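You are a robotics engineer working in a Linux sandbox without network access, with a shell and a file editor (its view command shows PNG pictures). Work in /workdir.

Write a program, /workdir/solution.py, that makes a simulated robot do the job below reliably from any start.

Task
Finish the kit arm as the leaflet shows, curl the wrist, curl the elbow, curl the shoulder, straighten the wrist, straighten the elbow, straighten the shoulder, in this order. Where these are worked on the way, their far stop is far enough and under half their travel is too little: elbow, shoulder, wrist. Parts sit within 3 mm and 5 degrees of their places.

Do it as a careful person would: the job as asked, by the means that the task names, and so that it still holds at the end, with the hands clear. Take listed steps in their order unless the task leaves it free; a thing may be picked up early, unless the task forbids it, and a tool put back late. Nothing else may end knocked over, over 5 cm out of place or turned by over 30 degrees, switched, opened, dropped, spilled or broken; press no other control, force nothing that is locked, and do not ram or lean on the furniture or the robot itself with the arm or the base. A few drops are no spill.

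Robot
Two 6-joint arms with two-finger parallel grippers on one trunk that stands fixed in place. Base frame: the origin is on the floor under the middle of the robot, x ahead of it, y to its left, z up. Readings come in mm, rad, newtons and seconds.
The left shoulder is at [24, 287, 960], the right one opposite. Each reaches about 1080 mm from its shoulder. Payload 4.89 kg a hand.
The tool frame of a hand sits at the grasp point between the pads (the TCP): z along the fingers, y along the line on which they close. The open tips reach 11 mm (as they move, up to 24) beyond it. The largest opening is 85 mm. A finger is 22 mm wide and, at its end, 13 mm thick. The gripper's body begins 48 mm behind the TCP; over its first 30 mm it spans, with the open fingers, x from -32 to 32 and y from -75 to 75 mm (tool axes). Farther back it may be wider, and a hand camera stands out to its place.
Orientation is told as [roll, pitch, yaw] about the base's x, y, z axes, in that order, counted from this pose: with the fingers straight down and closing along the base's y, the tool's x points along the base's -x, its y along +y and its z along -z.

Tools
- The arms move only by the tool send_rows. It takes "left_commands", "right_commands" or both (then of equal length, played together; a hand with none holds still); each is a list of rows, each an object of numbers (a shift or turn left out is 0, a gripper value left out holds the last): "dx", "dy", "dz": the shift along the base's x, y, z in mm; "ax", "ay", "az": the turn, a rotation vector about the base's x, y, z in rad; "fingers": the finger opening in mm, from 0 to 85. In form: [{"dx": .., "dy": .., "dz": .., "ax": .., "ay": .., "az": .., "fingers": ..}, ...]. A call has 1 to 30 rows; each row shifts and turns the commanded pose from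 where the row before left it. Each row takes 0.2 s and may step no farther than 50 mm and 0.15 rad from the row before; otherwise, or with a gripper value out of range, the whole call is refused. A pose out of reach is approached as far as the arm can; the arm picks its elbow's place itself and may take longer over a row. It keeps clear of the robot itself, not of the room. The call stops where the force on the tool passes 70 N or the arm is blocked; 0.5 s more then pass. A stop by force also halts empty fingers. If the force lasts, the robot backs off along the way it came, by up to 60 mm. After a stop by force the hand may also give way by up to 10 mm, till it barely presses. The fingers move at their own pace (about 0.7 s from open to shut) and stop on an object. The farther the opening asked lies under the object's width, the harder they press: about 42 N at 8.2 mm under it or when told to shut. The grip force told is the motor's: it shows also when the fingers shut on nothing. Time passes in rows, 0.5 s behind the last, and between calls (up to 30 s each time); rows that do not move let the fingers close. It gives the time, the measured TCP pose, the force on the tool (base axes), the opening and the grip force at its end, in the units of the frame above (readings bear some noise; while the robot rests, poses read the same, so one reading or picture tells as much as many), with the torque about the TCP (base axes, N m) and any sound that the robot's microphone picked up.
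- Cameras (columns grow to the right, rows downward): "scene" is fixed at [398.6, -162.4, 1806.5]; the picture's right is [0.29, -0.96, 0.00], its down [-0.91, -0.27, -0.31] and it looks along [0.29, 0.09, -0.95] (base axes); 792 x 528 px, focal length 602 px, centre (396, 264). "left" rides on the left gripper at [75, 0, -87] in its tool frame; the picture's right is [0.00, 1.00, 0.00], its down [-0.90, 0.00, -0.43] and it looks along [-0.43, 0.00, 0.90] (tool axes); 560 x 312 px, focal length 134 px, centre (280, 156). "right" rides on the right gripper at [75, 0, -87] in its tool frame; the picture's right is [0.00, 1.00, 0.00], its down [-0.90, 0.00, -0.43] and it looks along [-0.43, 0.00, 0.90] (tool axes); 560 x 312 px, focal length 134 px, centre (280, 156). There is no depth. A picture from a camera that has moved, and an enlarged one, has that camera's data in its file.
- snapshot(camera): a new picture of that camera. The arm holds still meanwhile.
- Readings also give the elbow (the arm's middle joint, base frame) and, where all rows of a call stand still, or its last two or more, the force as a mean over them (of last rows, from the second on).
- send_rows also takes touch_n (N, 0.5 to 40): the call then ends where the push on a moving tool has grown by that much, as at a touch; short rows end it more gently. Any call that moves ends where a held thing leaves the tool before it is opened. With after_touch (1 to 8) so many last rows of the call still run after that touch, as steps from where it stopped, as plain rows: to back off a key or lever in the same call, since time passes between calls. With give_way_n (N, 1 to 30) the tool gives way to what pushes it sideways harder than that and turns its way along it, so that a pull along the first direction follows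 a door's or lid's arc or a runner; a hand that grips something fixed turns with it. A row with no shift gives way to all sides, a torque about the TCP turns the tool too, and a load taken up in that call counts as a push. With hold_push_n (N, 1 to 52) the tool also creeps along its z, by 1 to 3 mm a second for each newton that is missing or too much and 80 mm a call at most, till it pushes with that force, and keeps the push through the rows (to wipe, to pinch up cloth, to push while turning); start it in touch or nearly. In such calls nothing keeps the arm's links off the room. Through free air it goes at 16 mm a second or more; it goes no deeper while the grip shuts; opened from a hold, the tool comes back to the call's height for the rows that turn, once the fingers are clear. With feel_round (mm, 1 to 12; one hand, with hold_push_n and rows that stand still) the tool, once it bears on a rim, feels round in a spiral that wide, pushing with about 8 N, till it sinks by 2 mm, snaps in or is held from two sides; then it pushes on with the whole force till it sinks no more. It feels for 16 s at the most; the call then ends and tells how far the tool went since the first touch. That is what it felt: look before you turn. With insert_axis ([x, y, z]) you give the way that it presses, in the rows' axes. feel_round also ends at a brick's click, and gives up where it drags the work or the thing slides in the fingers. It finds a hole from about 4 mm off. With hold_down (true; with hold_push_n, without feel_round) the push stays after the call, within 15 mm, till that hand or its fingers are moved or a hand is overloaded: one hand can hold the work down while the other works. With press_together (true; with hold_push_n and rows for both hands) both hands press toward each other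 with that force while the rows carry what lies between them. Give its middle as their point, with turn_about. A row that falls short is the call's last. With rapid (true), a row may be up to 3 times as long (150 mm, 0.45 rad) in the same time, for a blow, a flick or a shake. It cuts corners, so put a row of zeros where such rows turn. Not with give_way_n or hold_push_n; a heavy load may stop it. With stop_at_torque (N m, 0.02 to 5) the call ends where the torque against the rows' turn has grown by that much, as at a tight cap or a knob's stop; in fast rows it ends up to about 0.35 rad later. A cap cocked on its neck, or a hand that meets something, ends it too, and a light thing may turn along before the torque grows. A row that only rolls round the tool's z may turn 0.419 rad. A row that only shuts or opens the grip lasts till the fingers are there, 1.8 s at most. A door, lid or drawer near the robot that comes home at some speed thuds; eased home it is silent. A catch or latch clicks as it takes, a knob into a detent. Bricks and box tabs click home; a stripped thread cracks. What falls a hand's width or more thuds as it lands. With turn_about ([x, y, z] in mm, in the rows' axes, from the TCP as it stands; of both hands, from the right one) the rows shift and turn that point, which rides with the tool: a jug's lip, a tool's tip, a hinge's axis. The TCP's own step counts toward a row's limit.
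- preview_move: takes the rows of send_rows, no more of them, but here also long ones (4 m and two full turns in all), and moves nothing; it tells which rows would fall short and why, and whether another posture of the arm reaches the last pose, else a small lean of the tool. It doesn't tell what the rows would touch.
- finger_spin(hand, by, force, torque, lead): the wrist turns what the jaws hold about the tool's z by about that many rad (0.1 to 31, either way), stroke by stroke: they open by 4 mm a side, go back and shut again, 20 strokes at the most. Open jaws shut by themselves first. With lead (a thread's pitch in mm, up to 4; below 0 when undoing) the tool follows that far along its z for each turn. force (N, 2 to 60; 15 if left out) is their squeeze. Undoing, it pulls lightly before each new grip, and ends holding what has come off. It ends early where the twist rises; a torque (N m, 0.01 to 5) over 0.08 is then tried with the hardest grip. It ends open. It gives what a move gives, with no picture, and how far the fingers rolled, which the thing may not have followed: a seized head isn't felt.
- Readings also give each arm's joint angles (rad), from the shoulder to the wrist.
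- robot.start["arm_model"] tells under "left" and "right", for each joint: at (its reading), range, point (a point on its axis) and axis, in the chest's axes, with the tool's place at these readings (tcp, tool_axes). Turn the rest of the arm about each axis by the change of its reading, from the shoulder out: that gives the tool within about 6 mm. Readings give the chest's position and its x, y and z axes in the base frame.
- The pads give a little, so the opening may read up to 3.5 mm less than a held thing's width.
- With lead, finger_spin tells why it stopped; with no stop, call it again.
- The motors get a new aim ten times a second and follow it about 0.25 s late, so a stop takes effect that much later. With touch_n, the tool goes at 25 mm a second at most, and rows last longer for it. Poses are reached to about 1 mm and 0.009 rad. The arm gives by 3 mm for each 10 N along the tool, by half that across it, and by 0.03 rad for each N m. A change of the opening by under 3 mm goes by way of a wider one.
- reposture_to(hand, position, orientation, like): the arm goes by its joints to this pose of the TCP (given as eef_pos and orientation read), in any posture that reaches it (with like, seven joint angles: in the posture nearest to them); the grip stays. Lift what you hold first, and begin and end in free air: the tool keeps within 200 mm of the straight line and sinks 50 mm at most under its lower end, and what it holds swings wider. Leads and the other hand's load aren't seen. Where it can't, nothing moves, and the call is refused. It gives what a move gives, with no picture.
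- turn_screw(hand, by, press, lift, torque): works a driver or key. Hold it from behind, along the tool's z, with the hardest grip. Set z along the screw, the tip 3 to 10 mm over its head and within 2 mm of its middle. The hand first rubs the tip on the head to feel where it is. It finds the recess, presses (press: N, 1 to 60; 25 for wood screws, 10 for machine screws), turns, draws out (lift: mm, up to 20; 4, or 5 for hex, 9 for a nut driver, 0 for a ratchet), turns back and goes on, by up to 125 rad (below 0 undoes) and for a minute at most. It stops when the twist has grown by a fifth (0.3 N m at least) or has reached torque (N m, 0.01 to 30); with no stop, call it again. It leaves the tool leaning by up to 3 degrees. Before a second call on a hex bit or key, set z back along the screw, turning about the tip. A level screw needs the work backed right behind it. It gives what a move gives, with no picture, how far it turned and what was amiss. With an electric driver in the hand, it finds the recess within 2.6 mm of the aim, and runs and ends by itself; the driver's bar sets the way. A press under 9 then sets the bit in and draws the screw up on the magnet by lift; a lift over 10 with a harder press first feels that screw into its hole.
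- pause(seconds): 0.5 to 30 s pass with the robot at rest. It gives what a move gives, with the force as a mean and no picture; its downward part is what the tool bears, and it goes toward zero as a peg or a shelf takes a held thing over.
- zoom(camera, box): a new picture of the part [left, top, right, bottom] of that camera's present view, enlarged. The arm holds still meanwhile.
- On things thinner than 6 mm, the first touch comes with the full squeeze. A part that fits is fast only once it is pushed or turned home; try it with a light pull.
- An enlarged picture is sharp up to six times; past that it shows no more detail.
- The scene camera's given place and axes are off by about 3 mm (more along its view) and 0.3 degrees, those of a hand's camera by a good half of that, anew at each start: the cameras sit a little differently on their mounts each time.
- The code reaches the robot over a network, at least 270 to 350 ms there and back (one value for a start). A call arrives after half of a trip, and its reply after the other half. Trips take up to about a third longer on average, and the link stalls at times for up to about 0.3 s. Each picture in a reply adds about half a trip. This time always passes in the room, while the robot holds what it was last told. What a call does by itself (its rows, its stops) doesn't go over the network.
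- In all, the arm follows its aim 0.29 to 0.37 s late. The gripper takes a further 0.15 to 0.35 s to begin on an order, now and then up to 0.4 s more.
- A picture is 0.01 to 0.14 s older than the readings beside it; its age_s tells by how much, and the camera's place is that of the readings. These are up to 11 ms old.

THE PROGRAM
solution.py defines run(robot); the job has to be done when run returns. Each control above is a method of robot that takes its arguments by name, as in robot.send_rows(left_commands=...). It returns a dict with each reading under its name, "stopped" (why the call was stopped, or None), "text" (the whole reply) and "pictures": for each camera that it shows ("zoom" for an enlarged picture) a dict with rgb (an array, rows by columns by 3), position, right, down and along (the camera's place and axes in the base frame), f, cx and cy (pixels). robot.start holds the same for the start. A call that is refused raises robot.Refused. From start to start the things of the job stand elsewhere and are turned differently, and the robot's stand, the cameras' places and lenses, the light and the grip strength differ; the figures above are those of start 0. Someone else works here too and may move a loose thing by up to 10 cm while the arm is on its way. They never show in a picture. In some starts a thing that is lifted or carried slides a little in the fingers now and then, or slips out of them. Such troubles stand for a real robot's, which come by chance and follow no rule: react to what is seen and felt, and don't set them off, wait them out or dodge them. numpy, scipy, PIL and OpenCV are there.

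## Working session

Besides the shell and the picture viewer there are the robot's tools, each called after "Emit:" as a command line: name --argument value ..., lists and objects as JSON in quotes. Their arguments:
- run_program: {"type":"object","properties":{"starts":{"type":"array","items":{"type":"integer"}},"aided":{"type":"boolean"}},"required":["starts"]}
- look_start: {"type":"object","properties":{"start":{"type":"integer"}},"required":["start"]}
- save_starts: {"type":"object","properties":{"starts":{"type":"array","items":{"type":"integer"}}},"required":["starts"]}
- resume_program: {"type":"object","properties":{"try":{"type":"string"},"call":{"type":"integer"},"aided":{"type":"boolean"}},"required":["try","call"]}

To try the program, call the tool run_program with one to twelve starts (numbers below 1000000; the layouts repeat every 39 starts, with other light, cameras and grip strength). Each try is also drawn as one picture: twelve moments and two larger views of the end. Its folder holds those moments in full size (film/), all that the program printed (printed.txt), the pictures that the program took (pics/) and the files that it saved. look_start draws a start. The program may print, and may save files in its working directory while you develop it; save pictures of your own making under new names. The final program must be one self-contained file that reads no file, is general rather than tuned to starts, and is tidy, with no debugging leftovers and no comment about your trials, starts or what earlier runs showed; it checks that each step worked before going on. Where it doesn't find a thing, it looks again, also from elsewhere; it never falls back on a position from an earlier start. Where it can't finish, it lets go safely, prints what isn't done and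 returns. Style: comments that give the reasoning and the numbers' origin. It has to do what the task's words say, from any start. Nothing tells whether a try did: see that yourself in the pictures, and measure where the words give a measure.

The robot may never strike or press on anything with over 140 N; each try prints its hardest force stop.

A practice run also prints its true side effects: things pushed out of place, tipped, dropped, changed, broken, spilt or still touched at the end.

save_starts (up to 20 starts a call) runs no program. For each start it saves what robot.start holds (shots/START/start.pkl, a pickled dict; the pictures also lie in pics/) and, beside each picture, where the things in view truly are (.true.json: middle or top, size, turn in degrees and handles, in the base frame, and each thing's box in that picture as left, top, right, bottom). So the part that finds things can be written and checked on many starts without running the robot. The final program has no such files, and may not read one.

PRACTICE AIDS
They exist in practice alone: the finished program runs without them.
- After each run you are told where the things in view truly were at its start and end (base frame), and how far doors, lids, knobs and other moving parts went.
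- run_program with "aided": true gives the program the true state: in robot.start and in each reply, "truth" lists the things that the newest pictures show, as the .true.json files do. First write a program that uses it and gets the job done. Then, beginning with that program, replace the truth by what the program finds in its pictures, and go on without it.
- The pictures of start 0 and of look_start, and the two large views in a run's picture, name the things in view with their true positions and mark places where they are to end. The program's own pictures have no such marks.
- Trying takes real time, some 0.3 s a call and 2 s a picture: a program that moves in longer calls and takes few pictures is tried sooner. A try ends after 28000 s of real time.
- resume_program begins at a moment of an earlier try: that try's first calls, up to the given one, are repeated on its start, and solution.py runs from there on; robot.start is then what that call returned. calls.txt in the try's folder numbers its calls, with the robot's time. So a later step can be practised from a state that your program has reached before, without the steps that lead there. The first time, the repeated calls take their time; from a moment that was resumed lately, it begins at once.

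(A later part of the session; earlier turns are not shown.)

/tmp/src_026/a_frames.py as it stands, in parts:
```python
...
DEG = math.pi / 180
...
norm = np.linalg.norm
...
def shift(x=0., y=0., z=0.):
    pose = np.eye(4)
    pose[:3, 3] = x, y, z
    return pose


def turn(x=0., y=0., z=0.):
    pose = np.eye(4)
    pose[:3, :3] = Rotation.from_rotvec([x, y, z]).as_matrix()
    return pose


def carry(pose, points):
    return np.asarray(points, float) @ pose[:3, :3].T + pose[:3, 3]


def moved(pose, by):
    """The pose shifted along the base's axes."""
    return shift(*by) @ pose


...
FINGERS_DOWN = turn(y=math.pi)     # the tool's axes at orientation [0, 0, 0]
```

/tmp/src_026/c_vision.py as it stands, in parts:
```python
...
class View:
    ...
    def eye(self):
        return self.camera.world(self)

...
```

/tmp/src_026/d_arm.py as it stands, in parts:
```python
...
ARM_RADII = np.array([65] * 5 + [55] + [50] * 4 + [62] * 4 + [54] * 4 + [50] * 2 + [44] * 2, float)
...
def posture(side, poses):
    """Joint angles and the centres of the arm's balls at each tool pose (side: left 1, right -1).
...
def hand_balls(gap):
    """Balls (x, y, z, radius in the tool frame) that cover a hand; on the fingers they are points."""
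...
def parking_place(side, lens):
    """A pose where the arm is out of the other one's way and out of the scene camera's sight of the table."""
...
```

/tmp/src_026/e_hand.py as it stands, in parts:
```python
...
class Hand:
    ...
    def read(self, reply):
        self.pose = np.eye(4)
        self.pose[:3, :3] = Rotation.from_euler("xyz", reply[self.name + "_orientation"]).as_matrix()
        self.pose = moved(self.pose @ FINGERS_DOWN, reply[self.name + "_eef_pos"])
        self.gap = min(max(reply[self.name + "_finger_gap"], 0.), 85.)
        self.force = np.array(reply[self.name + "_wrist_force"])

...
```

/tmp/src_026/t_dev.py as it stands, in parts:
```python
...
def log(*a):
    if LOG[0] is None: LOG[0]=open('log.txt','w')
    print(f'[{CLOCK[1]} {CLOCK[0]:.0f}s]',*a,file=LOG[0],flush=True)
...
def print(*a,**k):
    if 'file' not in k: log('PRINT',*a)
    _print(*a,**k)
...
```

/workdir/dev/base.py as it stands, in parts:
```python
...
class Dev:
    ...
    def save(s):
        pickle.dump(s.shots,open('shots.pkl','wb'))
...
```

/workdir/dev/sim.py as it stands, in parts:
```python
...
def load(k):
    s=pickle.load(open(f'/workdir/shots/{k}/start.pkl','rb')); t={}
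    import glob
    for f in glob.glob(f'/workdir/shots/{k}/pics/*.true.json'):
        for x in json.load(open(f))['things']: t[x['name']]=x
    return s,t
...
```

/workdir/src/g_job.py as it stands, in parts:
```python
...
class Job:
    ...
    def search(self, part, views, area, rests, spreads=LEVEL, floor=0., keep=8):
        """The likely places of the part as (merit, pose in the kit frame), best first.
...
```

View /workdir/runs/026_start275/pics/000_scene.png

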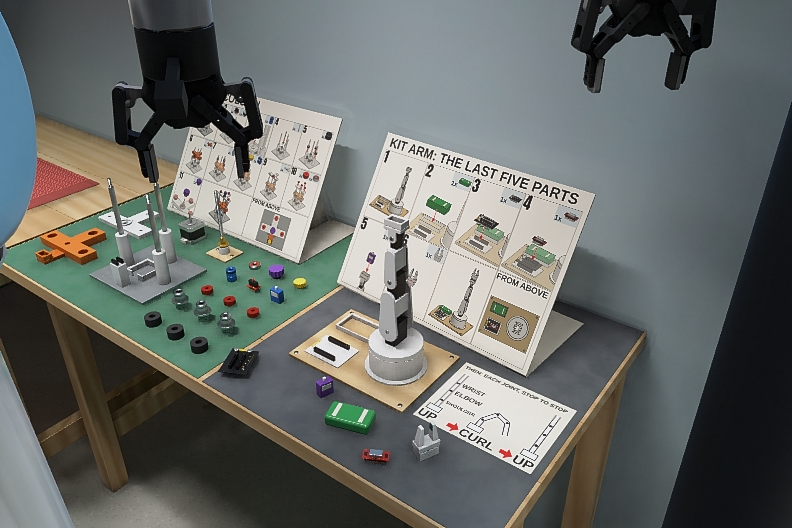

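```bash
cd /workdir; cat runs/026_start275/pics/000_scene.json; echo; ls runs/026_start275/pics/*.png | head -12; cat runs/026_start275/pics/006_zoom.json; echo; head -12 runs/026_start275/calls.txt | cut -c1-200
```

```text
{"position": [-190.1, 123.2, 1436.6], "right": [-0.1455, -0.9894, 0.0], "down": [-0.4942, 0.0727, -0.8663], "along": [0.8571, -0.1261, -0.4995], "f": 671.7, "cx": 396.0, "cy": 264.0, "age_s": 0.043}
runs/026_start275/pics/000_left.png
runs/026_start275/pics/000_right.png
runs/026_start275/pics/000_scene.png
runs/026_start275/pics/001_zoom.png
runs/026_start275/pics/002_zoom.png
runs/026_start275/pics/006_zoom.png
runs/026_start275/pics/007_zoom.png
runs/026_start275/pics/009_zoom.png
runs/026_start275/pics/010_zoom.png
runs/026_start275/pics/011_zoom.png
runs/026_start275/pics/012_zoom.png
runs/026_start275/pics/013_zoom.png
{"position": [-190.1, 123.2, 1436.6], "right": [-0.1455, -0.9894, 0.0], "down": [-0.4942, 0.0727, -0.8663], "along": [0.8571, -0.1261, -0.4995], "f": 719.6, "cx": 382.4, "cy": 245.2, "age_s": 0.032}
1 0.3 s zoom
2 0.8 s zoom
3 3.3 s send_rows
4 5.4 s send_rows
5 5.7 s zoom
6 23.6 s zoom
7 24.1 s zoom
8 24.7 s zoom
9 25.3 s zoom
10 25.8 s zoom
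11 26.3 s zoom
12 26.8 s zoom
```

```bash
cd /workdir; python3 -c "
from PIL import Image
ims=[Image.open(f'runs/026_start275/ov_{k:03d}.jpg') for k in range(0,6)]
print([i.size for i in ims])
W=Image.new('RGB',(1500,700))
for k,i in enumerate(ims):
    i.thumbnail((500,350)); W.paste(i,(k%3*500,k//3*350))
W.save('/tmp/m.png')
"; cat src/c2_scan.py
```

```text
[(840, 468), (840, 468), (840, 560), (840, 560), (840, 560), (840, 560)]


# ---------------------------------------------------------------- searching in pictures

def likeness(rgb, colour):
    """How much each pixel looks like the colour (0 to 1). Glare pales a colour but keeps its hue."""
    rgb, colour = np.asarray(rgb, np.float32), np.array(colour, np.float32)
    grey = rgb.mean(-1)
    tint, wanted = (rgb - grey[..., None]) / (grey[..., None] + 20), colour - colour.mean()
    strength = norm(tint, axis=-1)
    if norm(wanted) > 1:
        hue = tint @ wanted / norm(wanted) / (strength + 1e-6)
        return ((hue - .75) / .2).clip(0, 1) * (strength / .3).clip(0, 1)
    shade = (grey - 75) / 40 if colour[0] > 128 else (115 - grey) / 40
    return shade.clip(0, 1) * (2 - strength / .2).clip(0, 1)


def coloured(thing, colour, view, others):
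    """How much the picture shows the colour on the thing's body (its first solid), and on its marks; 0 to 1 each."""
    def share(points):
        points = carry(thing.world(), np.reshape(points, (-1, 3)))
        for other in [thing, *others]:
            back = inv(other.world())
            points = points[~other.shape.hides(carry(back, view.eye()[:3, 3]), carry(back, points))]
        pixels = view.project(points)[0]
        columns, rows = pixels[view.holds(pixels)].astype(int).T
        return likeness(view.rgb[rows, columns], colour).sum() / (len(rows) + 3)

    grid = np.array(list(itertools.product((-1, -.75, -.45, -.15, .15, .45, .75, 1), repeat=3)))
    (low, high), eye = thing.shape.bounds[0], carry(inv(thing.world()), view.eye()[:3, 3])
    marks = [mark for mark in thing.shape.marks if outward(mark) @ eye > .5 * norm(eye)]      # not those seen edge on
    return (share((low + high + grid[(abs(grid) == 1).sum(1) == 1] * (high - low)) / 2),
            share([mark + (mark.mean(0) - mark) * inward for mark in marks for inward in (.4, .55, .7, .85)]))


def flat_map(views, frame, cells, cell, colour, known):
    """Lays views from one eye flat on the frame's x-y plane.

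    Returns 9 layers: how clearly an edge runs in each of 8 directions (below 0: it runs across),
    and the likeness to the colour. Edges that the known things account for are left out.
    """
    grid = np.stack(np.meshgrid(np.arange(cells[0]), np.arange(cells[1]), [0], indexing="ij"), -1)[:, :, 0]
    points = carry(frame, grid * cell)
    layers = np.zeros((9, *cells), np.float32)
    for view in views:
        pixels, depth = view.project(points)
        inside = view.holds(pixels, 5)
        if not inside.any():
            continue
        blur = .35 * cell * view.focal / np.median(depth[inside])
        flat = cv2.remap(cv2.GaussianBlur(view.smooth, (0, 0), blur), (pixels - .5).astype(np.float32), None,
                         cv2.INTER_LINEAR, borderMode=cv2.BORDER_REPLICATE)
        dx, dy = (cv2.Sobel(flat, -1, *order) / 8 for order in ((0, 1), (1, 0)))
        # Doubled angles make an edge count the same whichever side is the brighter one.
        run = -((dx + 1j * dy) ** 2).sum(2) / ((dx * dx + dy * dy).sum(2) + 2.5 ** 2)
        layers[:8, inside] = (run[inside] * np.exp(-1j * np.arange(8) * math.pi / 4)[:, None]).real
        layers[8, inside] = likeness(255 * (flat[inside] / 255) ** 1.25, colour)
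    eye = carry(inv(frame), views[0].eye()[:3, 3])
    explained = np.zeros(cells, np.uint8)
    for thing in known:
        spots = np.rint(outline(thing.shape, inv(frame) @ thing.world(), eye)[0] / cell).astype(int)
        explained[tuple(spots[((spots >= 0) & (spots < cells)).all(1)].T)] = 1
    layers[:8] *= 1 - cv2.dilate(explained, np.ones((5, 5), np.uint8))
    return layers


def outline(shape, pose, eye):
    """Where the shape's edges fall on the plane z = 0, seen from the eye, and their layers in a flat map."""
    seen = shape.edges_seen(carry(inv(pose), eye))
    rays = carry(pose, [shape.points[seen], shape.points[seen] + .01 * shape.tangents[seen]]) - eye
    spots, beside = eye[:2] - eye[2] * rays[..., :2] / np.minimum(rays[..., 2:], -1)
    return spots, np.rint(np.arctan2(*(beside - spots).T[::-1]) * 8 / math.pi).astype(int) % 8


def scan(views, frame, area, shape, rests, colour, known=(), cell=1.):
    """Slides the shape over the area ((x from, to), (y from, to)) of the frame's x-y plane.

    It is tried in each of the rests at every turn. Returns the 8 best matches as (score, pose),
    or none if the camera is too low to look down on the shape.
    """
    radius = norm(shape.size) / 2
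    level = min(shape.size[2] / 2, 26)
    rim = math.ceil(2 * radius / cell)
    low, span = np.array(area)[:, 0], np.diff(area)[:, 0]
    corner = frame @ shift(*(low - rim * cell), level)
    inner = np.ceil(span / cell).astype(int)
    eye = carry(inv(corner), views[0].eye()[:3, 3])
    if eye[2] < 2 * radius:
        return []
    layers = flat_map(views, corner, tuple(inner + 2 * rim), cell, colour, known)
    # One template serves as far as the changing line of sight shifts its top by 2 cells;
    # turns are so close that its far corner is off by as much.
    tiles = np.ceil(inner / (4 * eye[2] / level)).astype(int)
    tile = -(-inner // tiles)
    layers = np.pad(layers, ((0, 0), (0, tiles[0]), (0, tiles[1])))
    windows = np.lib.stride_tricks.sliding_window_view(layers, tile, (1, 2))
    turns = np.linspace(0, 2 * math.pi, max(24, round(math.pi * radius / 2 / cell / 2) * 2), endpoint=False)
    matches = []
    for first in itertools.product(*(rim + np.arange(n) * size for n, size in zip(tiles, tile))):
        centre = np.array(first) + tile // 2
        for rest, angle in itertools.product(rests, turns):
            pose = shift(*centre * cell, -level) @ turn(z=angle) @ rest
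            spots, runs = outline(shape, pose, eye)
            some = slice(None, None, len(spots) // 120 + 1)
            spots, runs = spots[some] / cell - centre, runs[some]
            middle, count = spots.mean(0), len(spots)
            rings = [middle + scale * (spots[::4] - middle) for scale in (.7, 1.6)]
            rows, columns = (np.rint(np.vstack([spots, *rings])).astype(int).clip(-rim, rim - 1) + first).T
            inside, outside = np.split(windows[8, rows[count:], columns[count:]], 2)
            edges = windows[runs, rows[:count], columns[:count]]
            # Print and borders offer many long lines that run one way, so the weaker of the
            # template's two directions counts most.
            lengthwise = (runs - np.bincount(runs).argmax() + 1) % 8 < 3
            weaker = np.min([edges[way].mean(0) for way in (lengthwise, ~lengthwise) if way.any()], 0)
            score = .7 * weaker + .3 * edges.mean(0) + .3 * (inside - .3 * outside).mean(0)
            best = np.unravel_index(score.argmax(), score.shape)
            matches.append((score[best], corner @ moved(pose, [*(best - tile // 2) * cell, 0])))
    distinct = []
    for score, pose in sorted(matches, key=lambda match: -match[0]):
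        if len(distinct) < 8 and not any(near(pose, other, 10 * cell, .5) for _, other in distinct):
            distinct.append((score, pose))
    return distinct


def changes(old, new, height):
    """The patches where two like pictures of the fixed camera differ, the largest first: their corners at that height."""
    gain = np.median((old.smooth + 1) / (new.smooth + 1), (0, 1))
    differs = abs(cv2.GaussianBlur(old.smooth - gain * new.smooth, (0, 0), 1.2)).max(2) > 10     # grain stays under 5
    patches = cv2.morphologyEx(differs.astype(np.uint8), cv2.MORPH_CLOSE, np.ones((5, 5), np.uint8))
    eye = new.eye()
    for left, top, wide, high, size in sorted(cv2.connectedComponentsWithStats(patches)[2][1:], key=lambda box: -box[4]):
        if size > 25:
            pixels = np.array([(x, y) for x in (left, left + wide) for y in (top, top + high)])
            rays = np.c_[(pixels - new.centre) / new.focal, np.ones(4)] @ eye[:3, :3].T
            yield eye[:3, 3] + rays * (height - eye[2, 3]) / rays[:, 2:]
```

View /tmp/m.png

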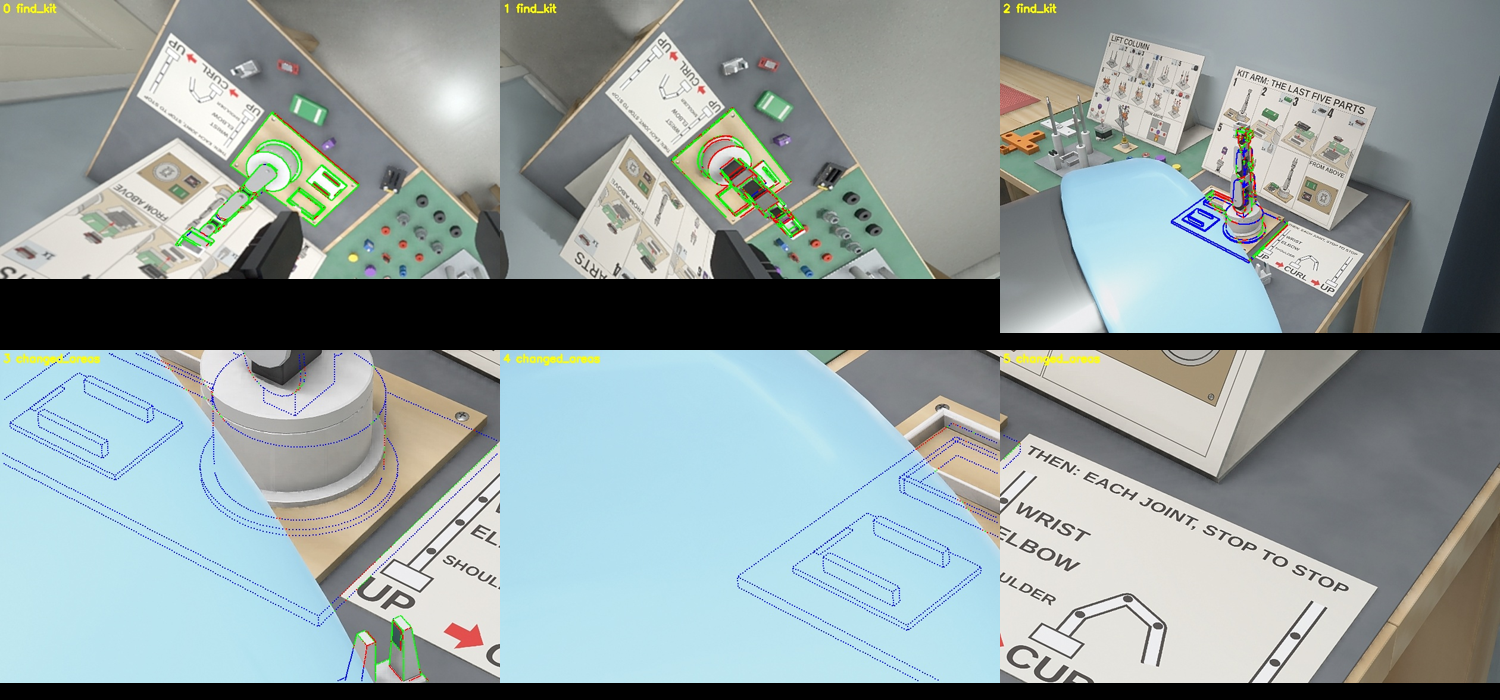

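```bash
cd /workdir; cat src/c_vision.py
```

```text
# ---------------------------------------------------------------- measuring in pictures

class Camera(Thing):
    """The fixed camera, or one that rides on a hand. Fitting corrects its pose."""

    def __init__(self, robot, name, hand=None):
        self.robot, self.name, self.lens = robot, name, robot.start["pictures"][name]
        place = shift(*self.lens["position"])
        axes = np.array([self.lens[axis] for axis in ("right", "down", "along")])
        place[:3, :3] = Rotation.from_matrix(axes.T).as_matrix()
        # The places told with later pictures are not used: they lie up to 2 mm beside the hand's readings.
        super().__init__(None, inv(hand.pose) @ place if hand else place, hand)

    def look(self, points, margin=0.):
        """An enlarged picture that holds the points, with margin mm around them."""
        local = carry(inv(self.world()), points)
        depth = local[:, 2:].clip(20)
        size, focal = np.array(self.lens["rgb"].shape[1::-1], float), self.lens["f"]
        low, high = ([self.lens["cx"], self.lens["cy"]] + pick(focal * (local[:, :2] + pad) / depth, 0)
                     for pick, pad in ((np.min, -margin), (np.max, margin)))
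        half = size / 2 * ((high - low) / size).max().clip(1 / 6, 1)     # sharp up to six times
        middle = ((low + high) / 2).clip(half, size - half)
        box = [*map(float, middle - half), *map(float, middle + half)]
        return View(self.robot.call("zoom", camera=self.name, box=box)["pictures"]["zoom"], self)


class View:
    """A picture, with its camera and with where that camera's hand was when it was taken."""

    def __init__(self, picture, camera):
        self.rgb, self.camera, hand = picture["rgb"], camera, camera.parent
        self.focal, self.centre = picture["f"], np.array([picture["cx"], picture["cy"]])
        self.tool = hand.pose if hand else None
        self.screens = [Thing(hand_screen(hand.gap), hand.pose)] if hand else []
        # The power lifts the edges of dark parts; the blur takes the grain off.
        self.smooth = cv2.GaussianBlur(255 * (self.rgb.astype(np.float32) / 255) ** .8, (0, 0), .7)

    def eye(self):
        return self.camera.world(self)

    def loosened(self):
        """The same picture with a camera of its own, which a fit may move without moving the real one."""
        view = copy.copy(self)
        view.camera = Thing(None, self.eye())
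        return view

    def project(self, points):
        """Pixels and depths of points of the base frame."""
        local = carry(inv(self.eye()), points)
        depth = np.maximum(local[..., 2], 1.)
        return self.centre + self.focal * local[..., :2] / depth[..., None], depth

    def holds(self, pixels, border=4):
        return ((pixels > border) & (pixels < np.array(self.rgb.shape[1::-1]) - border)).all(-1)

    def off_centre(self, point):
        return abs(self.project(point)[0] / self.rgb.shape[1::-1] - .5).max()

    def edge_near(self, pixels, normals, reach):
        """Offset along each normal to the best edge within reach (pixels), and that edge's contrast."""
        steps = np.arange(-math.ceil(reach) - 2, math.ceil(reach) + 2.1, .5)
        profile = 0
        for aside in (-1.5, 0, 1.5):
            at = pixels[:, None] + steps[:, None] * normals[:, None] + aside * normals[:, None, ::-1] * [-1, 1]
            profile = profile + cv2.remap(self.smooth, (at - .5).astype(np.float32), None, cv2.INTER_CUBIC,
                                          borderMode=cv2.BORDER_REPLICATE) / 3
        slope = norm(profile[:, 2:] - profile[:, :-2], axis=2)
        before, here, after, steps = slope[:, :-2], slope[:, 1:-1], slope[:, 2:], steps[2:-2]
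        merit = here * ((here > before) & (here >= after)) * np.exp(-.85 * (steps / reach) ** 2)
        best = np.arange(len(pixels)), merit.argmax(1)
        bulge = np.minimum(before[best] - 2 * here[best] + after[best], -1e-6)
        offset = steps[best[1]] + np.clip(.25 * (before[best] - after[best]) / bulge, -.25, .25)
        return offset, np.where(merit[best] > 0, here[best], 0)


class Edges:
    """The edges of one thing that a view should show, each paired with the nearest edge in the picture."""

    def __init__(self, thing, view, others, reach):
        self.thing, self.view = thing, view
        shape, pose, eye = thing.shape, thing.world(view), view.eye()
        points = carry(pose, shape.points)
        pixels, depth = view.project(points)
        seen = view.holds(pixels) & (depth > 20) & shape.edges_seen(carry(inv(pose), eye[:3, 3]))
        for other in others + (view.screens if thing.screened else []):
            if other is not thing and seen.any():
                back = inv(other.world(view))
                seen[seen] = ~other.shape.hides(carry(back, eye[:3, 3]), carry(back, points[seen]))
        self.count = int(seen.sum())
        if not self.count:
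            return
        self.points, pixels, depth = points[seen], pixels[seen], depth[seen]
        along = view.project(self.points + .01 * shape.tangents[seen] @ pose[:3, :3].T)[0] - pixels
        self.normals = along[:, ::-1] * [1, -1] / (norm(along, axis=1)[:, None] + 1e-12)
        self.scale = view.focal / np.median(depth)                    # pixels per mm
        self.reach = max(1.5, reach * self.scale)
        self.offsets, contrast = view.edge_near(pixels, self.normals, self.reach)
        self.lengths = shape.weights[seen]
        self.trust = contrast ** 2 / (contrast ** 2 + 12 ** 2)        # grain reaches about 5 grey levels
        slant = ((pixels - view.centre) * self.normals).sum(1, keepdims=True)
        self.slopes = np.hstack([self.normals * view.focal, -slant]) @ eye[:3, :3].T / depth[:, None]

    def rates(self, free):
        """Pixels that each edge moves along its normal, per shift and turn of a thing about its own axes."""
        sign = int(self.thing.rides_on(free)) - int(self.view.camera is free)
        pose = free.world(self.view)
        spin = np.cross(self.points - pose[:3, 3], self.slopes)
        return sign * np.hstack([self.slopes @ pose[:3, :3], spin @ pose[:3, :3]])


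def find_edges(things, views, others, reach):
    found = [Edges(thing, view, [*things, *others], reach) for view in views for thing in things]
    return [edges for edges in found if edges.count]


def borne(found, within, faint_too=False):
    """The length of the edges that the pictures bear out within so many mm (or a pixel)."""
    return sum((e.lengths * (e.trust > .2 if faint_too else e.trust) * (abs(e.offsets) < max(1, within * e.scale))).sum()
               for e in found)


def support(found, within):
    return borne(found, within) / (sum(e.lengths.sum() for e in found) + 10)


def evidence(thing, views, others):
    """How many more edges are borne out with the thing than without it, as a share of its own.

    Its edges may well coincide with those of what it covers, so its own support alone can mislead.
    """
    both, without = (find_edges(things, views, [], .4) for things in ([thing, *others], others))
    return (borne(both, .3) - borne(without, .3)) / (sum(e.lengths.sum() for e in both if e.thing is thing) + 10)


def choose(thing, poses, views, things, others=(), costs=0.):
    """Puts the thing at that one of the poses where the edges of all things are best borne out."""
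    def merit(pose):
        thing.pose = pose
        found = find_edges(things, views, others, 2.)
        return support(found, .7) + support(found, 1.5)

    thing.pose = poses[np.argmax(np.array([merit(pose) for pose in poses]) - costs)]


def fit(things, views, free, others=(), reach=2.):
    """Moves the free things until the edges of all things lie on those in the pictures.

    free tells for a thing or camera how far it may be off, along (mm) and about (degrees) its own
    axes; 0 holds it. The others only hide edges. reach (mm) is how far edges are looked for at first.
    Returns the support of the first thing: 0.5 to 0.85 where it is there, under 0.4 where it is not.
    """
    stiffness = 1 / (np.concatenate([np.multiply(s, [1, 1, 1, DEG, DEG, DEG]) for s in free.values()]) + 1e-6) ** 2
    gone = np.zeros(len(stiffness))
    for reach in [reach * .7 ** k for k in range(12) if reach * .7 ** k > .4] + [.4, .4]:
        found = find_edges(things, views, others, reach)
        if not found:
            break
        rates = np.vstack([np.hstack([edges.rates(thing) for thing in free]) for edges in found])
        offsets = np.concatenate([edges.offsets for edges in found])
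        weights = np.concatenate([edges.trust * edges.lengths for edges in found])
        slack = np.concatenate([np.full(edges.count, max(.5, edges.reach / 4)) for edges in found])
        step = np.zeros_like(gone)
        for _ in range(6):
            # Cauchy weights let edges that belong to something else fall out. Neighbouring
            # samples err together, so ten of them count as one.
            weighted = rates.T * (weights / (slack ** 2 + (offsets - rates @ step) ** 2) / 10)
            step = np.linalg.solve(weighted @ rates + np.diag(stiffness), weighted @ offsets - stiffness * gone)
        gone += step
        for thing, (x, y, z, *spin) in zip(free, step.reshape(-1, 6)):
            thing.pose = thing.pose @ shift(x, y, z) @ turn(*spin)
    return support([edges for edges in found if edges.thing is things[0]], .3)


def fit_best(poses, things, views, spreads, reach=2.):
    """Fits the first of the things from each of the poses, and keeps the best result. Returns its support."""
    thing = things[0]
    results = [(0., thing.pose)]
    for thing.pose in poses:
        results.append((fit(things, views, {thing: spreads}, reach=reach), thing.pose))
    share, thing.pose = max(results, key=lambda result: result[0])
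    return share


def fit_loose(shape, pose, views, spreads, others, cameras=()):
    """Fits a loose shape, with spreads about level axes through its middle. Returns its support and the thing."""
    pivot = Thing(None, shift(*carry(pose, shape.middle)))
    thing = Thing(shape, inv(pivot.pose) @ pose, pivot)
    # From one posture of the arm to the next, its readings err by about 1 mm.
    return fit([thing], views, {pivot: spreads, **dict.fromkeys(cameras, (.7, .7, 0, 0, 0, 0))}, others, 3), thing
```

```bash
cd /workdir; cat src/d_arm.py src/e_hand.py; ls shots | wc -l
```

```text
# ---------------------------------------------------------------- the robot's body
# Link lengths and joint ranges are those of robot.start["arm_model"]; the ranges are cut by
# 0.1 rad or more, and joint 5 keeps off 0 and pi, where the wrist would have to flip.
JOINT_LOW = np.array([-2.8, -1.5, .25, -1., .25, -2.95])
JOINT_HIGH = np.array([2.8, 1.8, 2.7, 4.6, 2.8, 2.95])
# Balls that cover an arm: 4 on the upper arm, 8 on the forearm, 10 on the wrist.
ARM_RADII = np.array([65] * 5 + [55] + [50] * 4 + [62] * 4 + [54] * 4 + [50] * 2 + [44] * 2, float)
DESK_HEIGHT = 740.         # a usual desk; only where the search for the kit begins


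def tip_reach(gap):
    """How far the finger tips stand beyond the TCP: they swing on 57.5 mm links, 11 mm when open."""
    return math.sqrt(57.5 ** 2 - (gap / 2 - 5.7) ** 2) - 33


def posture(side, poses):
    """Joint angles and the centres of the arm's balls at each tool pose (side: left 1, right -1).

    This is the posture that the robot starts in and keeps: elbow up, wrist ahead of the forearm.
    """
    def dot(a, b):
        return (a * b).sum(-1)

    poses = np.reshape(poses, (-1, 4, 4))
    base, up = np.array([60., 420 * side, 960]), np.array([0., 0, 1])
    tool_x, tool_z = poses[:, :3, 0], poses[:, :3, 2]
    wrist = poses[:, :3, 3] - 242 * tool_z - base
    heading = np.arctan2(wrist[:, 1], wrist[:, 0]) + side * np.arcsin((134 / norm(wrist[:, :2], axis=1)).clip(0, 1))
    ahead = np.stack([np.cos(heading), np.sin(heading), 0 * heading], 1)
    inward = side * np.cross(ahead, up)
    link = side * np.cross(inward, tool_z)
    link /= norm(link, axis=1)[:, None] + 1e-9
    knee = wrist - 100 * link
    end = knee - 134 * inward
    bend = np.arccos(((dot(end, end) - 425 ** 2 - 392 ** 2) / (2 * 425 * 392)).clip(-1, 1))
    lean = np.arctan2(dot(end, ahead), end[:, 2]) - np.arctan2(392 * np.sin(bend), 425 + 392 * np.cos(bend))
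    elbow = 425 * (np.sin(lean)[:, None] * ahead + np.cos(lean)[:, None] * up)
    joints = np.stack([-side * heading, lean, bend, lean + bend - np.arctan2(-link[:, 2], dot(link, ahead)),
                       np.arccos(dot(tool_z, inward).clip(-1, 1)),
                       side * np.arctan2(dot(np.cross(link, tool_x), tool_z), -dot(link, tool_x))], 1)
    balls = ([138 * inward + k / 3 * elbow for k in range(4)] + [elbow + k / 6 * (end - elbow) for k in range(7)]
             + [end - 30 * inward, end + 67 * inward, knee, knee - 25 * link, knee + 50 * link]
             + [wrist + k * tool_z for k in (0, -25, 40, 70, 100, 120)])
    return joints, base + np.stack(balls, 1)


def joint_room(joints):
    """How far (rad) the joint nearest to its limit is from it; below 0 the pose is out of reach."""
    return np.minimum(joints - JOINT_LOW, JOINT_HIGH - joints).min(-1)


def hand_balls(gap):
    """Balls (x, y, z, radius in the tool frame) that cover a hand; on the fingers they are points."""
    tip, inner = tip_reach(gap), gap / 2
    half = [(x, inner + y, tip - z, 0) for x in (-11, 11) for y in (0, 13) for z in (0, 5, 11, 18, 26, 35)]
    half += [(x, inner + y, tip, 0) for x in (-5.5, 0, 5.5) for y in (0, 6.5, 13)]
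    half += [(x, inner + 6.5, tip, 0) for x in (-11, 11)]
    # The inner link swings with the finger; the outer one stays spread even when the hand is shut.
    inner_link = np.linspace((7, inner + 7.5, tip - 44.3, 8), (12, 13.2, -77.5, 10), 6)
    outer_link = np.linspace((6, 68.5, -41, 9), (6, 62.5, -88, 9), 5)
    half += [(s * x, y, z, r) for x, y, z, r in (*inner_link, *outer_link) for s in (-1, 1)]
    half += [(0, inner + 16, tip - 47, 10), (0, inner + 25.5, tip - 51, 10)]                 # the finger's heel
    half += [(0, 10, -68, 23), (0, 22, -87, 25), (0, 48, -83, 13)]                          # palm
    rest = [(82, 0, -100, 26), (55, 0, -115, 18), (-41, 0, -95, 23), (-41, 0, -112, 23)]    # camera, mount, plug
    return np.array(half + [(x, -y, z, r) for x, y, z, r in half] + rest, float)


def parking_place(side, lens):
    """A pose where the arm is out of the other one's way and out of the scene camera's sight of the table."""
    eye, along = np.array(lens["position"]), np.array(lens["along"])
    middle = eye + along * (DESK_HEIGHT - eye[2]) / along[2]
    rays = np.array([middle + (x, y, 0) for x, y in itertools.product(range(-250, 251, 50), repeat=2)]) - eye
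    rays /= norm(rays, axis=1)[:, None]

    def hidden(pose):
        balls = hand_balls(85)
        centres = np.vstack([posture(side, pose)[1][0], carry(pose, balls[:, :3])]) - eye
        return (norm(np.cross(rays[:, None], centres), axis=2) < np.r_[ARM_RADII, balls[:, 3]]).any(1).sum() // 4

    places = (300, 410, 1200), (220, 270, 1200), (300, 300, 1300), (220, 600, 1200)
    return min((moved(FINGERS_DOWN, [x, y * side, z]) for x, y, z in places), key=hidden)


def hand_screen(gap):
    """What the fingers and their links hide from the hand's own camera."""
    tip = tip_reach(gap)
    return Shape([solid for s in (-1, 1) for solid in (
        block(0, s * (gap / 2 + 6.7), 23.5, 15, tip - 45, tip + .7),
        block(0, s * (gap / 2 + 16), 40, 36, tip - 52, tip - 36) + block(0, s * 35, 42, 70, -90, -89),
        block(0, s * 66, 28, 22, -97, -34))], spacing=50)


def finger_ends(gap):
    """The fingers as the hand's camera sees them: 22 mm wide with 5 mm corners, 1.6 mm of rubber on 5.1 of metal."""
    tip = tip_reach(gap) - .33
    rim = [(s * (6 + 5 * math.cos(a)), tip - 5 + 5 * math.sin(a))
           for s in (-1, 1) for a in np.linspace(0, math.pi / 2, 5)] + [(-11, tip - 37.4), (11, tip - 37.4)]
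    return Shape([[(x, s * (gap / 2 + y), z) for x, z in rim for y in layer]
                  for s in (-1, 1) for layer in ((.07, 1.6), (1.6, 6.7))], spacing=1.4)


class Robot:
    """The robot's controls, and a count of the catches that hold: one more for a snap, one less for a pop."""

    def __init__(self, controls):
        self.controls, self.start, self.catches = controls, controls.start, 0

    def call(self, control, **arguments):
        try:
            reply = getattr(self.controls, control)(**arguments)
        except self.controls.Refused as refusal:
            raise Trouble(f"{control} was refused: {refusal}") from refusal
        heard = " ".join(re.findall("heard:.*", reply["text"]))
        self.catches += heard.count("snap") - heard.count("pop")
        return reply


class Hand:
    """One arm: what it last read, what it was last told, and what it holds."""

    def __init__(self, robot, name):
        self.robot, self.name, self.side = robot, name, 1 if name == "left" else -1
        self.read(robot.start)
        self.aim = self.pose            # rows add up on the commanded pose, not on the measured one
        self.camera = Camera(robot, name, self)
        self.kit_pose = None            # as this hand measures it; the two hands differ by up to 3 mm
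        self.load, self.opening = None, 85.          # the part it holds, and the gap that lets it go
        self.park = parking_place(self.side, robot.start["pictures"]["scene"])
        self.other_park = parking_place(-self.side, robot.start["pictures"]["scene"])

    def world(self, view=None):
        return view.tool if view else self.pose

    def read(self, reply):
        self.pose = np.eye(4)
        self.pose[:3, :3] = Rotation.from_euler("xyz", reply[self.name + "_orientation"]).as_matrix()
        self.pose = moved(self.pose @ FINGERS_DOWN, reply[self.name + "_eef_pos"])
        self.gap = min(max(reply[self.name + "_finger_gap"], 0.), 85.)
        self.force = np.array(reply[self.name + "_wrist_force"])

    def send(self, poses, fingers=None, **options):
        """One row to each of the poses. Returns why the robot stopped early, or None."""
        for first in range(0, len(poses), 30):
            stretch = [self.aim, *poses[first:first + 30]]
            rows = [dict(zip(("dx", "dy", "dz", "ax", "ay", "az"), map(float, np.concatenate(step_between(a, b)))))
                    for a, b in zip(stretch, stretch[1:])]
            if fingers is not None:
                rows[0]["fingers"] = float(fingers)
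            reply = self.robot.call("send_rows", **{self.name + "_commands": rows}, **options)
            self.read(reply)
            self.aim = stretch[-1]
            if reply["stopped"]:
                self.aim = self.pose
                return reply["stopped"]
        return None

    def follow(self, poses, **options):
        """Like send, for a move that should meet nothing."""
        stopped = self.send(poses, **options)
        self.aim = self.pose            # long moves end a little off, and that would add up
        if stopped:
            raise Trouble(f"the {self.name} hand was stopped: {stopped}")
        if not near(self.pose, poses[-1], 12, .08):
            raise Trouble(f"the {self.name} hand fell short of its aim")

    def go(self, goal, stride=20., **options):
        self.follow(line(self.aim, goal, stride), **options)

    def set_fingers(self, gap):
        self.send([self.aim] * 3, fingers=min(gap, 85))

    def holds(self):
        """Whether anything is left between the fingers once they have had time to shut."""
        self.set_fingers(0)
        return self.gap > 4

    def settle(self, goal):
        """The arm comes to rest up to 3 mm and 0.01 rad from its aim; this aims off by as much.

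        Each move brings a new error of some 0.5 mm, so it is no use to ask for less.
        """
        for _ in range(5):
            way, spin = step_between(self.pose, goal)
            if abs(way).max() < .6 and norm(spin) < .008:
                break
            aim = turn(*spin * (norm(spin) > .004)) @ self.aim
            aim[:3, 3] = self.aim[:3, 3] + .7 * way
            self.go(aim)
30
```

```bash
cd /workdir; cat src/f_plan.py
```

```text
# ---------------------------------------------------------------- planning

Grip = namedtuple("Grip", "hand pose width opening")     # pose: of the tool, in the gripped thing's frame
TRAVEL_ROOM = 12.      # mm kept on the way; the arm strays by up to 5 and cuts corners
FINGER_ROOM = .6       # mm kept by the fingers at a grip, where the hand is placed to 0.4
CRUISE = 62.           # mm over the table: above the tallest loose part, wherever it may have been pushed
OVERSHOOT = 4 * DEG    # pads and arm give by some 3 degrees, so the hand aims this far past a joint's stop
STAND_OFF = 55.        # mm from which a grip is approached and to which the hand withdraws
BACK = shift(z=-STAND_OFF)


def clearance(hand, poses, gap, things, load=None):
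    """The least distance (mm) of hand, load and arm from the things and from the robot, at each pose.

    The other arm is taken to be parked. A pose out of reach gives -99.
    """
    poses = np.reshape(poses, (-1, 4, 4))
    joints, arm = posture(hand.side, poses)
    least = np.full(len(poses), -99.)
    able = joint_room(joints) > 0
    if not able.any():
        return least
    poses, arm = poses[able], arm[able]
    balls = hand_balls(gap)
    if load is not None:
        balls = np.vstack([balls, np.c_[load, np.zeros(len(load))]])
    body = balls[:, 3] > 0
    tool = balls[:, :3] @ poses[:, :3, :3].transpose(0, 2, 1) + poses[:, None, :3, 3]
    # Beyond the fingers' ends the model is rougher and errors are larger: 3 mm more, 8 for the arm.
    centres = np.concatenate([tool, arm[:, 4:]], 1)
    radii = np.broadcast_to(np.r_[balls[:, 3] + 3 * body, ARM_RADII[4:] + 8], centres.shape[:2])
    gaps = [thing.shape.distance(carry(inv(thing.world()), centres), radii).min(1) - thing.doubt for thing in things]
    gaps.append(TRUNK.distance(centres, radii).min(1))

    def apart(a, a_radii, b, b_radii):
        return (norm(a[:, :, None] - b[:, None], axis=3) - a_radii[:, None] - b_radii).min((1, 2))

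    other = np.concatenate([posture(-hand.side, hand.other_park)[1], [carry(hand.other_park, [[0, 0, -60]])]], 1)
    outer = np.r_[body, np.ones(len(ARM_RADII) - 4, bool)]
    gaps.append(apart(centres[:, outer], radii[0, outer], other, np.r_[ARM_RADII, 110]))
    gaps.append(apart(tool[:, body], balls[body, 3], arm[:, :13], ARM_RADII[:13] - 15))
    least[able] = np.min(gaps, 0)
    return least


def sweep(hand, a, b, stride):
    """A straight way from a to b. The tool rolls the long way round if joint 6 would pass its end."""
    poses = line(a, b, stride)
    end = np.unwrap(posture(hand.side, [a, *poses])[0][:, 5])[-1]
    if abs(end) < math.pi:
        return poses
    roll = step_between(a, b)[1] @ b[:3, 2] - hand.side * math.copysign(2 * math.pi, end)
    unrolled = b @ turn(z=-roll)
    poses = line(a, unrolled, stride, fewest=math.ceil((norm(step_between(a, unrolled)[1]) + abs(roll)) / .13))
    return [pose @ turn(z=roll * (k + 1) / len(poses)) for k, pose in enumerate(poses)]


def route(hand, start, goal, gaps, things, load=None):
    """The corners of a short clear way, or None.

    Ways grow from both ends through poses strewn over the straight line, the least detour first.
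    A short way is also a low one, so what slips out of the fingers does not fall far.
    """
    def room(poses):
        return np.min([clearance(hand, poses, gap, things, load) for gap in gaps], 0)

    def apart(poses, other):
        return norm(np.array(poses)[..., :3, 3] - other[:3, 3], axis=-1)

    def fits(poses):
        # An end may be closer to something than a way should be; the way then draws off from it.
        need = np.minimum(*(least + apart(poses, end) / 10 for end, least in zip((start, goal), tightest)))
        return room(poses) > need.clip(None, TRAVEL_ROOM)

    def clear(a, b):
        poses = sweep(hand, a, b, 12)
        return fits(poses[len(poses) // 2 % 5::5]).all() and fits(poses).all()

    tightest = room([start, goal]).clip(-8) - 1
    if clear(start, goal):
        return [start, goal]
    dice, straight = np.random.default_rng(0), [start, *sweep(hand, start, goal, 12)]
    spots = []
    for size in np.geomspace(20, 260, 250):
        pose = straight[round((len(straight) - 1) * min(max(dice.uniform(-.4, 1.4), 0), 1))]
        x, y, z = dice.normal(0, .8 * size, 3)
        spots.append(moved(pose @ turn(*dice.normal(0, size / 1500, 3)), [x, y, abs(z)]))
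    trees = [[start]], [[goal]]
    for spot in sorted(itertools.compress(spots, fits(spots)), key=lambda spot: apart([start, goal], spot).sum()):
        halves = []
        for tree in trees:
            closest = np.argsort(apart([way[-1] for way in tree], spot))[:2]
            halves.append(next((tree[k] + [spot] for k in sorted({0, *closest}) if clear(tree[k][-1], spot)), None))
            if halves[-1]:
                tree.append(halves[-1])
        if all(halves):
            way = halves[0] + halves[1][-2::-1]
            for k in range(len(way) - 2, 0, -1):     # corners that are not needed go
                if clear(way[k - 1], way[k + 1]):
                    del way[k]
            return way
    return None


def grips_at(points, closing, width, depths):
    """Grips (width, costs, poses of the tool) that close along an axis (0, 1, 2) of a part, at any tilt about it.

    Each takes one of the points (cost, place) between the pads, one of the depths inside their rim.
    A tilted pad gets a better hold on a flat part with its corner, so it may also be set aside.
    """
    across = (turn(z=math.pi / 2), np.eye(4), turn(x=math.pi / 2))[closing]
    holds = [(5 / depth + .4 * (aside != 0), across @ turn(y=tilt * DEG) @ FINGERS_DOWN
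              @ shift(aside, 0, depth - tip_reach(width)) @ turn(z=flip))
             for tilt, depth, flip in itertools.product(range(-180, 180, 10), depths, (0, math.pi))
             for aside in ((0, 11 - depth, depth - 11) if depth < 11 and tilt % 90 else (0,))]
    grips = [(cost + more, moved(pose, point)) for cost, point in points for more, pose in holds]
    return width, *map(np.array, zip(*grips))


@functools.cache
def firm_grips(part):
    """The grips with which a part can be pressed home: across it, or else lengthwise."""
    return [grips_at([(cost, (0, 0, part.grip_height))], closing, part.shape.size[closing], (12, 9, 7, 5, 4))
            for closing, cost in ((1, 0), (0, .6))]


@functools.cache
def any_grips(shape):
    """The grips with which a part can be moved: on any two opposite faces, also toward their rims."""
    corners, grips = np.vstack(shape.solids), []
    for closing, width in enumerate(shape.size):
        faces = [corners[abs(corners[:, closing] - end[closing]) < 1] for end in (shape.low, shape.high)]
        if all(map(len, faces)):                     # pins are no face
            low, high = np.max([face.min(0) for face in faces], 0), np.min([face.max(0) for face in faces], 0)
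            reach = np.minimum((high - low) / 2, 4 + (high - low) / 4)      # but not too far from the weight
            offsets = itertools.product(*((0, size, -size) if size > 3 else (0,) for size in reach))
            points = [(norm(offset) / 12 + width / 60, (low + high) / 2 + offset) for offset in offsets]
            grips.append(grips_at(points, closing, width, (9, 4)))
    return grips


def plan_transfer(hands, part, grips, goals, things, slack, steepest):
    """The best of the grips that takes the part to one of the goals (cost, pose), with that goal; or None.

    hands holds (cost, hand). The fingers open by slack mm more than the part's width.
    """
    here, options = part.world(), []
    # Only the fingers may reach in among the neighbours' parts, whose places are not measured.
    close_by = [thing for thing in things if thing.shape is not NEIGHBOURS]

    def strain(hand, tools, gaps):
        """A cost for each pose's tilt and for joints near their ends; inf where the hand can't be."""
        tilts = np.arccos(-tools[:, 2, 2].clip(-1, 1))
        room = np.min([joint_room(posture(hand.side, moved(tools, [0, 0, up]))[0]) for up in (0, 30)], 0)
        failures = sum((tools[:, :3, 2] @ other[:3, 2] > .95) & (norm(tools[:, :3, 3] - other[:3, 3], axis=1) < 15)
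                       for other in part.barred)
        # The pads have to close about level, or one of them would meet the table first.
        able = (tilts < steepest) & (abs(tools[:, 2, 1]) < .45) & (room > 0) & (failures < 2)
        for gap in gaps:
            able[able] = clearance(hand, tools[able], gap, close_by) > FINGER_ROOM
        able[able] = clearance(hand, tools[able] @ BACK, gaps[1], things) > 0
        return np.where(able, tilts + 4 * (.3 - room).clip(0), np.inf)

    for (hand_cost, hand), (width, costs, poses) in itertools.product(hands, grips):
        gaps = width, min(width + slack, 85)
        costs = costs + hand_cost + strain(hand, here @ poses, gaps)
        costs, poses = costs[costs < np.inf], poses[costs < np.inf]
        for goal_cost, goal in goals:
            options += [(cost, Grip(hand, pose, *gaps), goal) for cost, pose
                        in zip(costs + goal_cost + strain(hand, goal @ poses, gaps), poses) if cost < np.inf]

    def can_leave(grip, place):
        pose = place @ grip.pose
        return all(clearance(grip.hand, line(pose, end, 8), gap, close_by).min() > FINGER_ROOM
                   for gap, end in ((grip.opening, pose @ BACK), (grip.width, part.over(place) @ grip.pose)))

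    options = (option[1:] for option in sorted(options, key=lambda option: option[0])[:1500])
    options = ((grip, goal) for grip, goal in options if can_leave(grip, here) and can_leave(grip, goal))
    for grip, goal in itertools.islice(options, 12):
        ends = part.over(here) @ grip.pose, part.over(goal) @ grip.pose
        if route(grip.hand, *ends, [grip.width], things, carry(inv(grip.pose), part.shape.box)):
            return grip, goal
    return None


def plan_push(hands, part, things):
    """The best way to set the finger tips on top of a part, one toward each of its ends; or None."""
    (height, gap), options = part.top, []
    for (cost, hand), side, tilt in itertools.product(hands, (-1, 1), range(-40, 41, 10)):
        # Tilted tips bear with their round corners: 5 mm in radius, and 6 mm off the tool's axis.
        pose = (shift(z=height + 5) @ turn(z=side * math.pi / 2) @ turn(y=tilt * DEG) @ FINGERS_DOWN
                @ shift(6 * np.sign(tilt), 0, 5 - tip_reach(gap)))
        tool = part.world() @ pose
        if clearance(hand, [tool, *line(tool, tool @ BACK, 8)], 30, things).min() > 2:
            room = joint_room(posture(hand.side, tool)[0])[0]
            options.append((cost + abs(tilt) / 25 + 5 * max(.3 - room, 0), Grip(hand, pose, gap, 30)))
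    return min(options, key=lambda option: option[0])[1] if options else None


def plan_bend(hands, link, goal, things):
    """The best grip for turning a link toward the goal angle, with the angle that it gets to; or None.

    Pads on the link's front and back steer its angle best. Pads on its sides let it swivel by a few
    degrees, but that grip can come from above where the other would bring the wrist down to the table.
    """
    start = link.angle
    angles = np.linspace(start, goal, math.ceil(abs(goal - start) / (7 * DEG)) + 1)
    others = [thing for thing in things if thing is not link]
    options = []
    for (hand_cost, hand), axis, hold in itertools.product(hands, (0, 1), (10, 2)):
        width = link.widths[axis]
        poses = np.array([shift(z=link.grip_height) @ turn(z=axis * math.pi / 2) @ turn(y=tilt * DEG) @ FINGERS_DOWN
                          @ shift(z=hold - tip_reach(width)) @ turn(z=flip)
                          for tilt in range(-170, 181, 10) for flip in (0, math.pi)])
        least, last = np.full(len(poses), .3), None
        for angle in angles:
            link.angle = angle
            tool = link.world() @ poses
            joints, gaps = posture(hand.side, tool)[0], clearance(hand, tool, width, others)
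            going = gaps > 1.5
            if last is not None:
                going &= abs(joints - last).max(1) < .6      # no joint has to jump or swing wide
            poses, tool, last = poses[going], tool[going], joints[going]
            least = np.min([least[going], joint_room(last), gaps[going] / 12], 0)    # 0.3 rad are worth 3.6 mm
            free = np.ones(len(poses), bool)                 # whether the open hand can come and go here
            for back, room in (0, 2), (STAND_OFF, 8), (15, 2), (35, 2):
                free[free] = clearance(hand, tool[free] @ shift(z=-back), width + 16, things) > room
            if angle == goal:
                link.angle = goal + math.copysign(OVERSHOOT, goal - start)
                free[free] = clearance(hand, link.world() @ poses[free], width, others) > -2
            if angle == start:
                poses, last, least = poses[free], last[free], least[free]
            else:
                left = abs(goal - angle) / abs(goal - start)
                options += [(hand_cost + axis + 1 / hold + 2 * (left > 0) + 4 * left - 4 * least[n],
                             Grip(hand, poses[n], width, width + 16), angle) for n in np.flatnonzero(free)]
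    link.angle = start
    return min(options, key=lambda option: option[0])[1:] if options else None


def vantage(hand, point, distance, heading, lean, things, away):
    """A clear pose from which the hand's camera sees the point about so, as (cost, pose); or None.

    heading is the way the camera faces; with no lean the fingers point straight down. The point
    lies 17 degrees off the tool's axis, where the open fingers hide nothing of what is around it.
    The camera has to get at least away mm from where it is.
    """
    sight = hand.camera.pose[:3, 3] + distance * np.array([-math.sin(17 * DEG), 0, math.cos(17 * DEG)])
    changes = np.array(list(itertools.product(np.arange(-9, 9) * 20 * DEG, np.arange(-2, 4) * 12 * DEG, (0, 70, 140))))
    poses = np.array([shift(*point) @ turn(z=heading + more) @ turn(y=-lean - tilt) @ FINGERS_DOWN @ shift(*-sight)
                      @ shift(z=-back) for more, tilt, back in changes])
    usable = clearance(hand, poses, 85, things) > TRAVEL_ROOM + 3
    usable &= joint_room(posture(hand.side, poses)[0]) > .05
    usable &= norm((poses @ hand.camera.pose - hand.camera.world())[:, :3, 3], axis=1) >= away
    return min(zip(abs(changes[usable]) @ [1, 2, 1 / 90], poses[usable]), key=lambda option: option[0], default=None)
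```

```bash
cd /workdir; cat > dev/park1.py <<'EOF'
import sys,glob,json,re,itertools
import numpy as np
src=''.join(open('/workdir/src/'+f).read() for f in 'a_frames.py b_shapes.py c_vision.py c2_scan.py d_arm.py e_hand.py f_plan.py g_job.py'.split())
exec(src)
places = (300, 410, 1200), (220, 270, 1200), (300, 300, 1300), (220, 600, 1200)
def hid(side,pose,eye,pts):
    rays=pts-eye; rays/=norm(rays,axis=1)[:,None]
    balls=hand_balls(85)
    centres=np.vstack([posture(side,pose)[1][0],carry(pose,balls[:,:3])])-eye
    return (norm(np.cross(rays[:,None],centres),axis=2)<np.r_[ARM_RADII,balls[:,3]]).any(1)
seen=set()
for d in sorted(glob.glob('/workdir/runs/*_start*')):
    n=d.split('start')[-1]
    if n in seen: continue
    try:
        lens=json.load(open(d+'/pics/000_scene.json')); t=open(d+'/log.txt').read()
        m=re.search(r'survey ->\s+kit (\S+) (\S+) (\S+) \| \S+ \S+ (\S+)',t)
        x,y,z,a=map(float,m.groups())
    except Exception as e: continue
    seen.add(n)
    kit=shift(x,y,z)@turn(z=a*DEG); eye=np.array(lens['position'])
    pts=carry(kit,[(u,v,0) for u in np.linspace(-205,100,7) for v in np.linspace(-275,250,11)])
    old=[parking_place(s,lens) for s in (1,-1)]
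    o=[hid(s,p,eye,pts).sum() for s,p in zip((1,-1),old)]
    new=[[hid(s,moved(FINGERS_DOWN,[a_,b_*s,c_]),eye,pts).sum() for a_,b_,c_ in places] for s in (1,-1)]
    if sum(o) or any(p[0,3]!=300 or abs(p[1,3])!=410 for p in old): print(n,eye.round(),[p[:3,3].round().tolist() for p in old],[int(k) for k in o],[[int(k) for k in r] for r in new])
print(len(seen))
EOF
OMP_NUM_THREADS=1 python3 dev/park1.py
```

```text
15 [ 185.  566. 1448.] [[220.0, 270.0, 1200.0], [300.0, -410.0, 1200.0]] [0, 0] [[64, 0, 0, 77], [0, 0, 0, 0]]
134 [ 290.  532. 1500.] [[220.0, 270.0, 1200.0], [300.0, -410.0, 1200.0]] [0, 0] [[31, 0, 0, 0], [0, 0, 0, 0]]
136 [ 292. -684. 1495.] [[300.0, 410.0, 1200.0], [220.0, -270.0, 1200.0]] [0, 0] [[0, 0, 0, 0], [11, 0, 0, 0]]
203 [-390. -170. 1734.] [[300.0, 410.0, 1200.0], [300.0, -410.0, 1200.0]] [0, 10] [[0, 0, 0, 0], [10, 0, 0, 22]]
275 [-190.  123. 1437.] [[300.0, 410.0, 1200.0], [300.0, -410.0, 1200.0]] [23, 0] [[23, 0, 0, 34], [0, 0, 0, 0]]
285 [ 213.  947. 1653.] [[220.0, 270.0, 1200.0], [300.0, -410.0, 1200.0]] [0, 0] [[2, 0, 0, 0], [0, 0, 0, 0]]
89
```

```bash
cd /workdir; cat >> dev/park1.py <<'EOF'
print('---')
import collections
for name,area in (('reach',((350,1000),(-400,400))),('mid',((400,900),(-250,250))),('mid2',((350,850),(-250,250)))):
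  seen=set(); cnt=collections.Counter(); bad=[]
  for d in sorted(glob.glob('/workdir/runs/*_start*')):
    n=d.split('start')[-1]
    if n in seen: continue
    try:
        lens=json.load(open(d+'/pics/000_scene.json')); t=open(d+'/log.txt').read()
        m=re.search(r'survey ->\s+kit (\S+) (\S+) (\S+) \| \S+ \S+ (\S+)',t)
        x,y,z,a=map(float,m.groups())
    except Exception as e: continue
    seen.add(n)
    kit=shift(x,y,z)@turn(z=a*DEG); eye=np.array(lens['position'])
    pts=carry(kit,[(u,v,0) for u in np.linspace(-205,100,7) for v in np.linspace(-275,250,11)])
    fix=np.array([(u,v,740.) for u in np.linspace(*area[0],11) for v in np.linspace(*area[1],11)])
    for s in (1,-1):
        ps=[moved(FINGERS_DOWN,[a_,b_*s,c_]) for a_,b_,c_ in places]
        k=int(np.argmin([hid(s,p,eye,fix).sum()//4 for p in ps])); cnt[k]+=1
        h=int(hid(s,ps[k],eye,pts).sum())
        if h: bad.append((n,s,k,h))
  print(name,cnt,bad)
EOF
OMP_NUM_THREADS=1 python3 dev/park1.py | sed -n '/---/,$p'; grep -n "park" src/t_dev.py dev/sim.py dev/ins2.py | head
```

```text
---
reach Counter({0: 172, 1: 5, 2: 1}) []
mid Counter({0: 172, 1: 6}) []
mid2 Counter({0: 172, 1: 6}) []
dev/sim.py:36:        sh=s.truth['shoulder']; s.kit.pose=shift(*sh['pivot'][:2],742)@turn(z=math.atan2(sh['axis'][1],sh['axis'][0])); s.park_both()
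```

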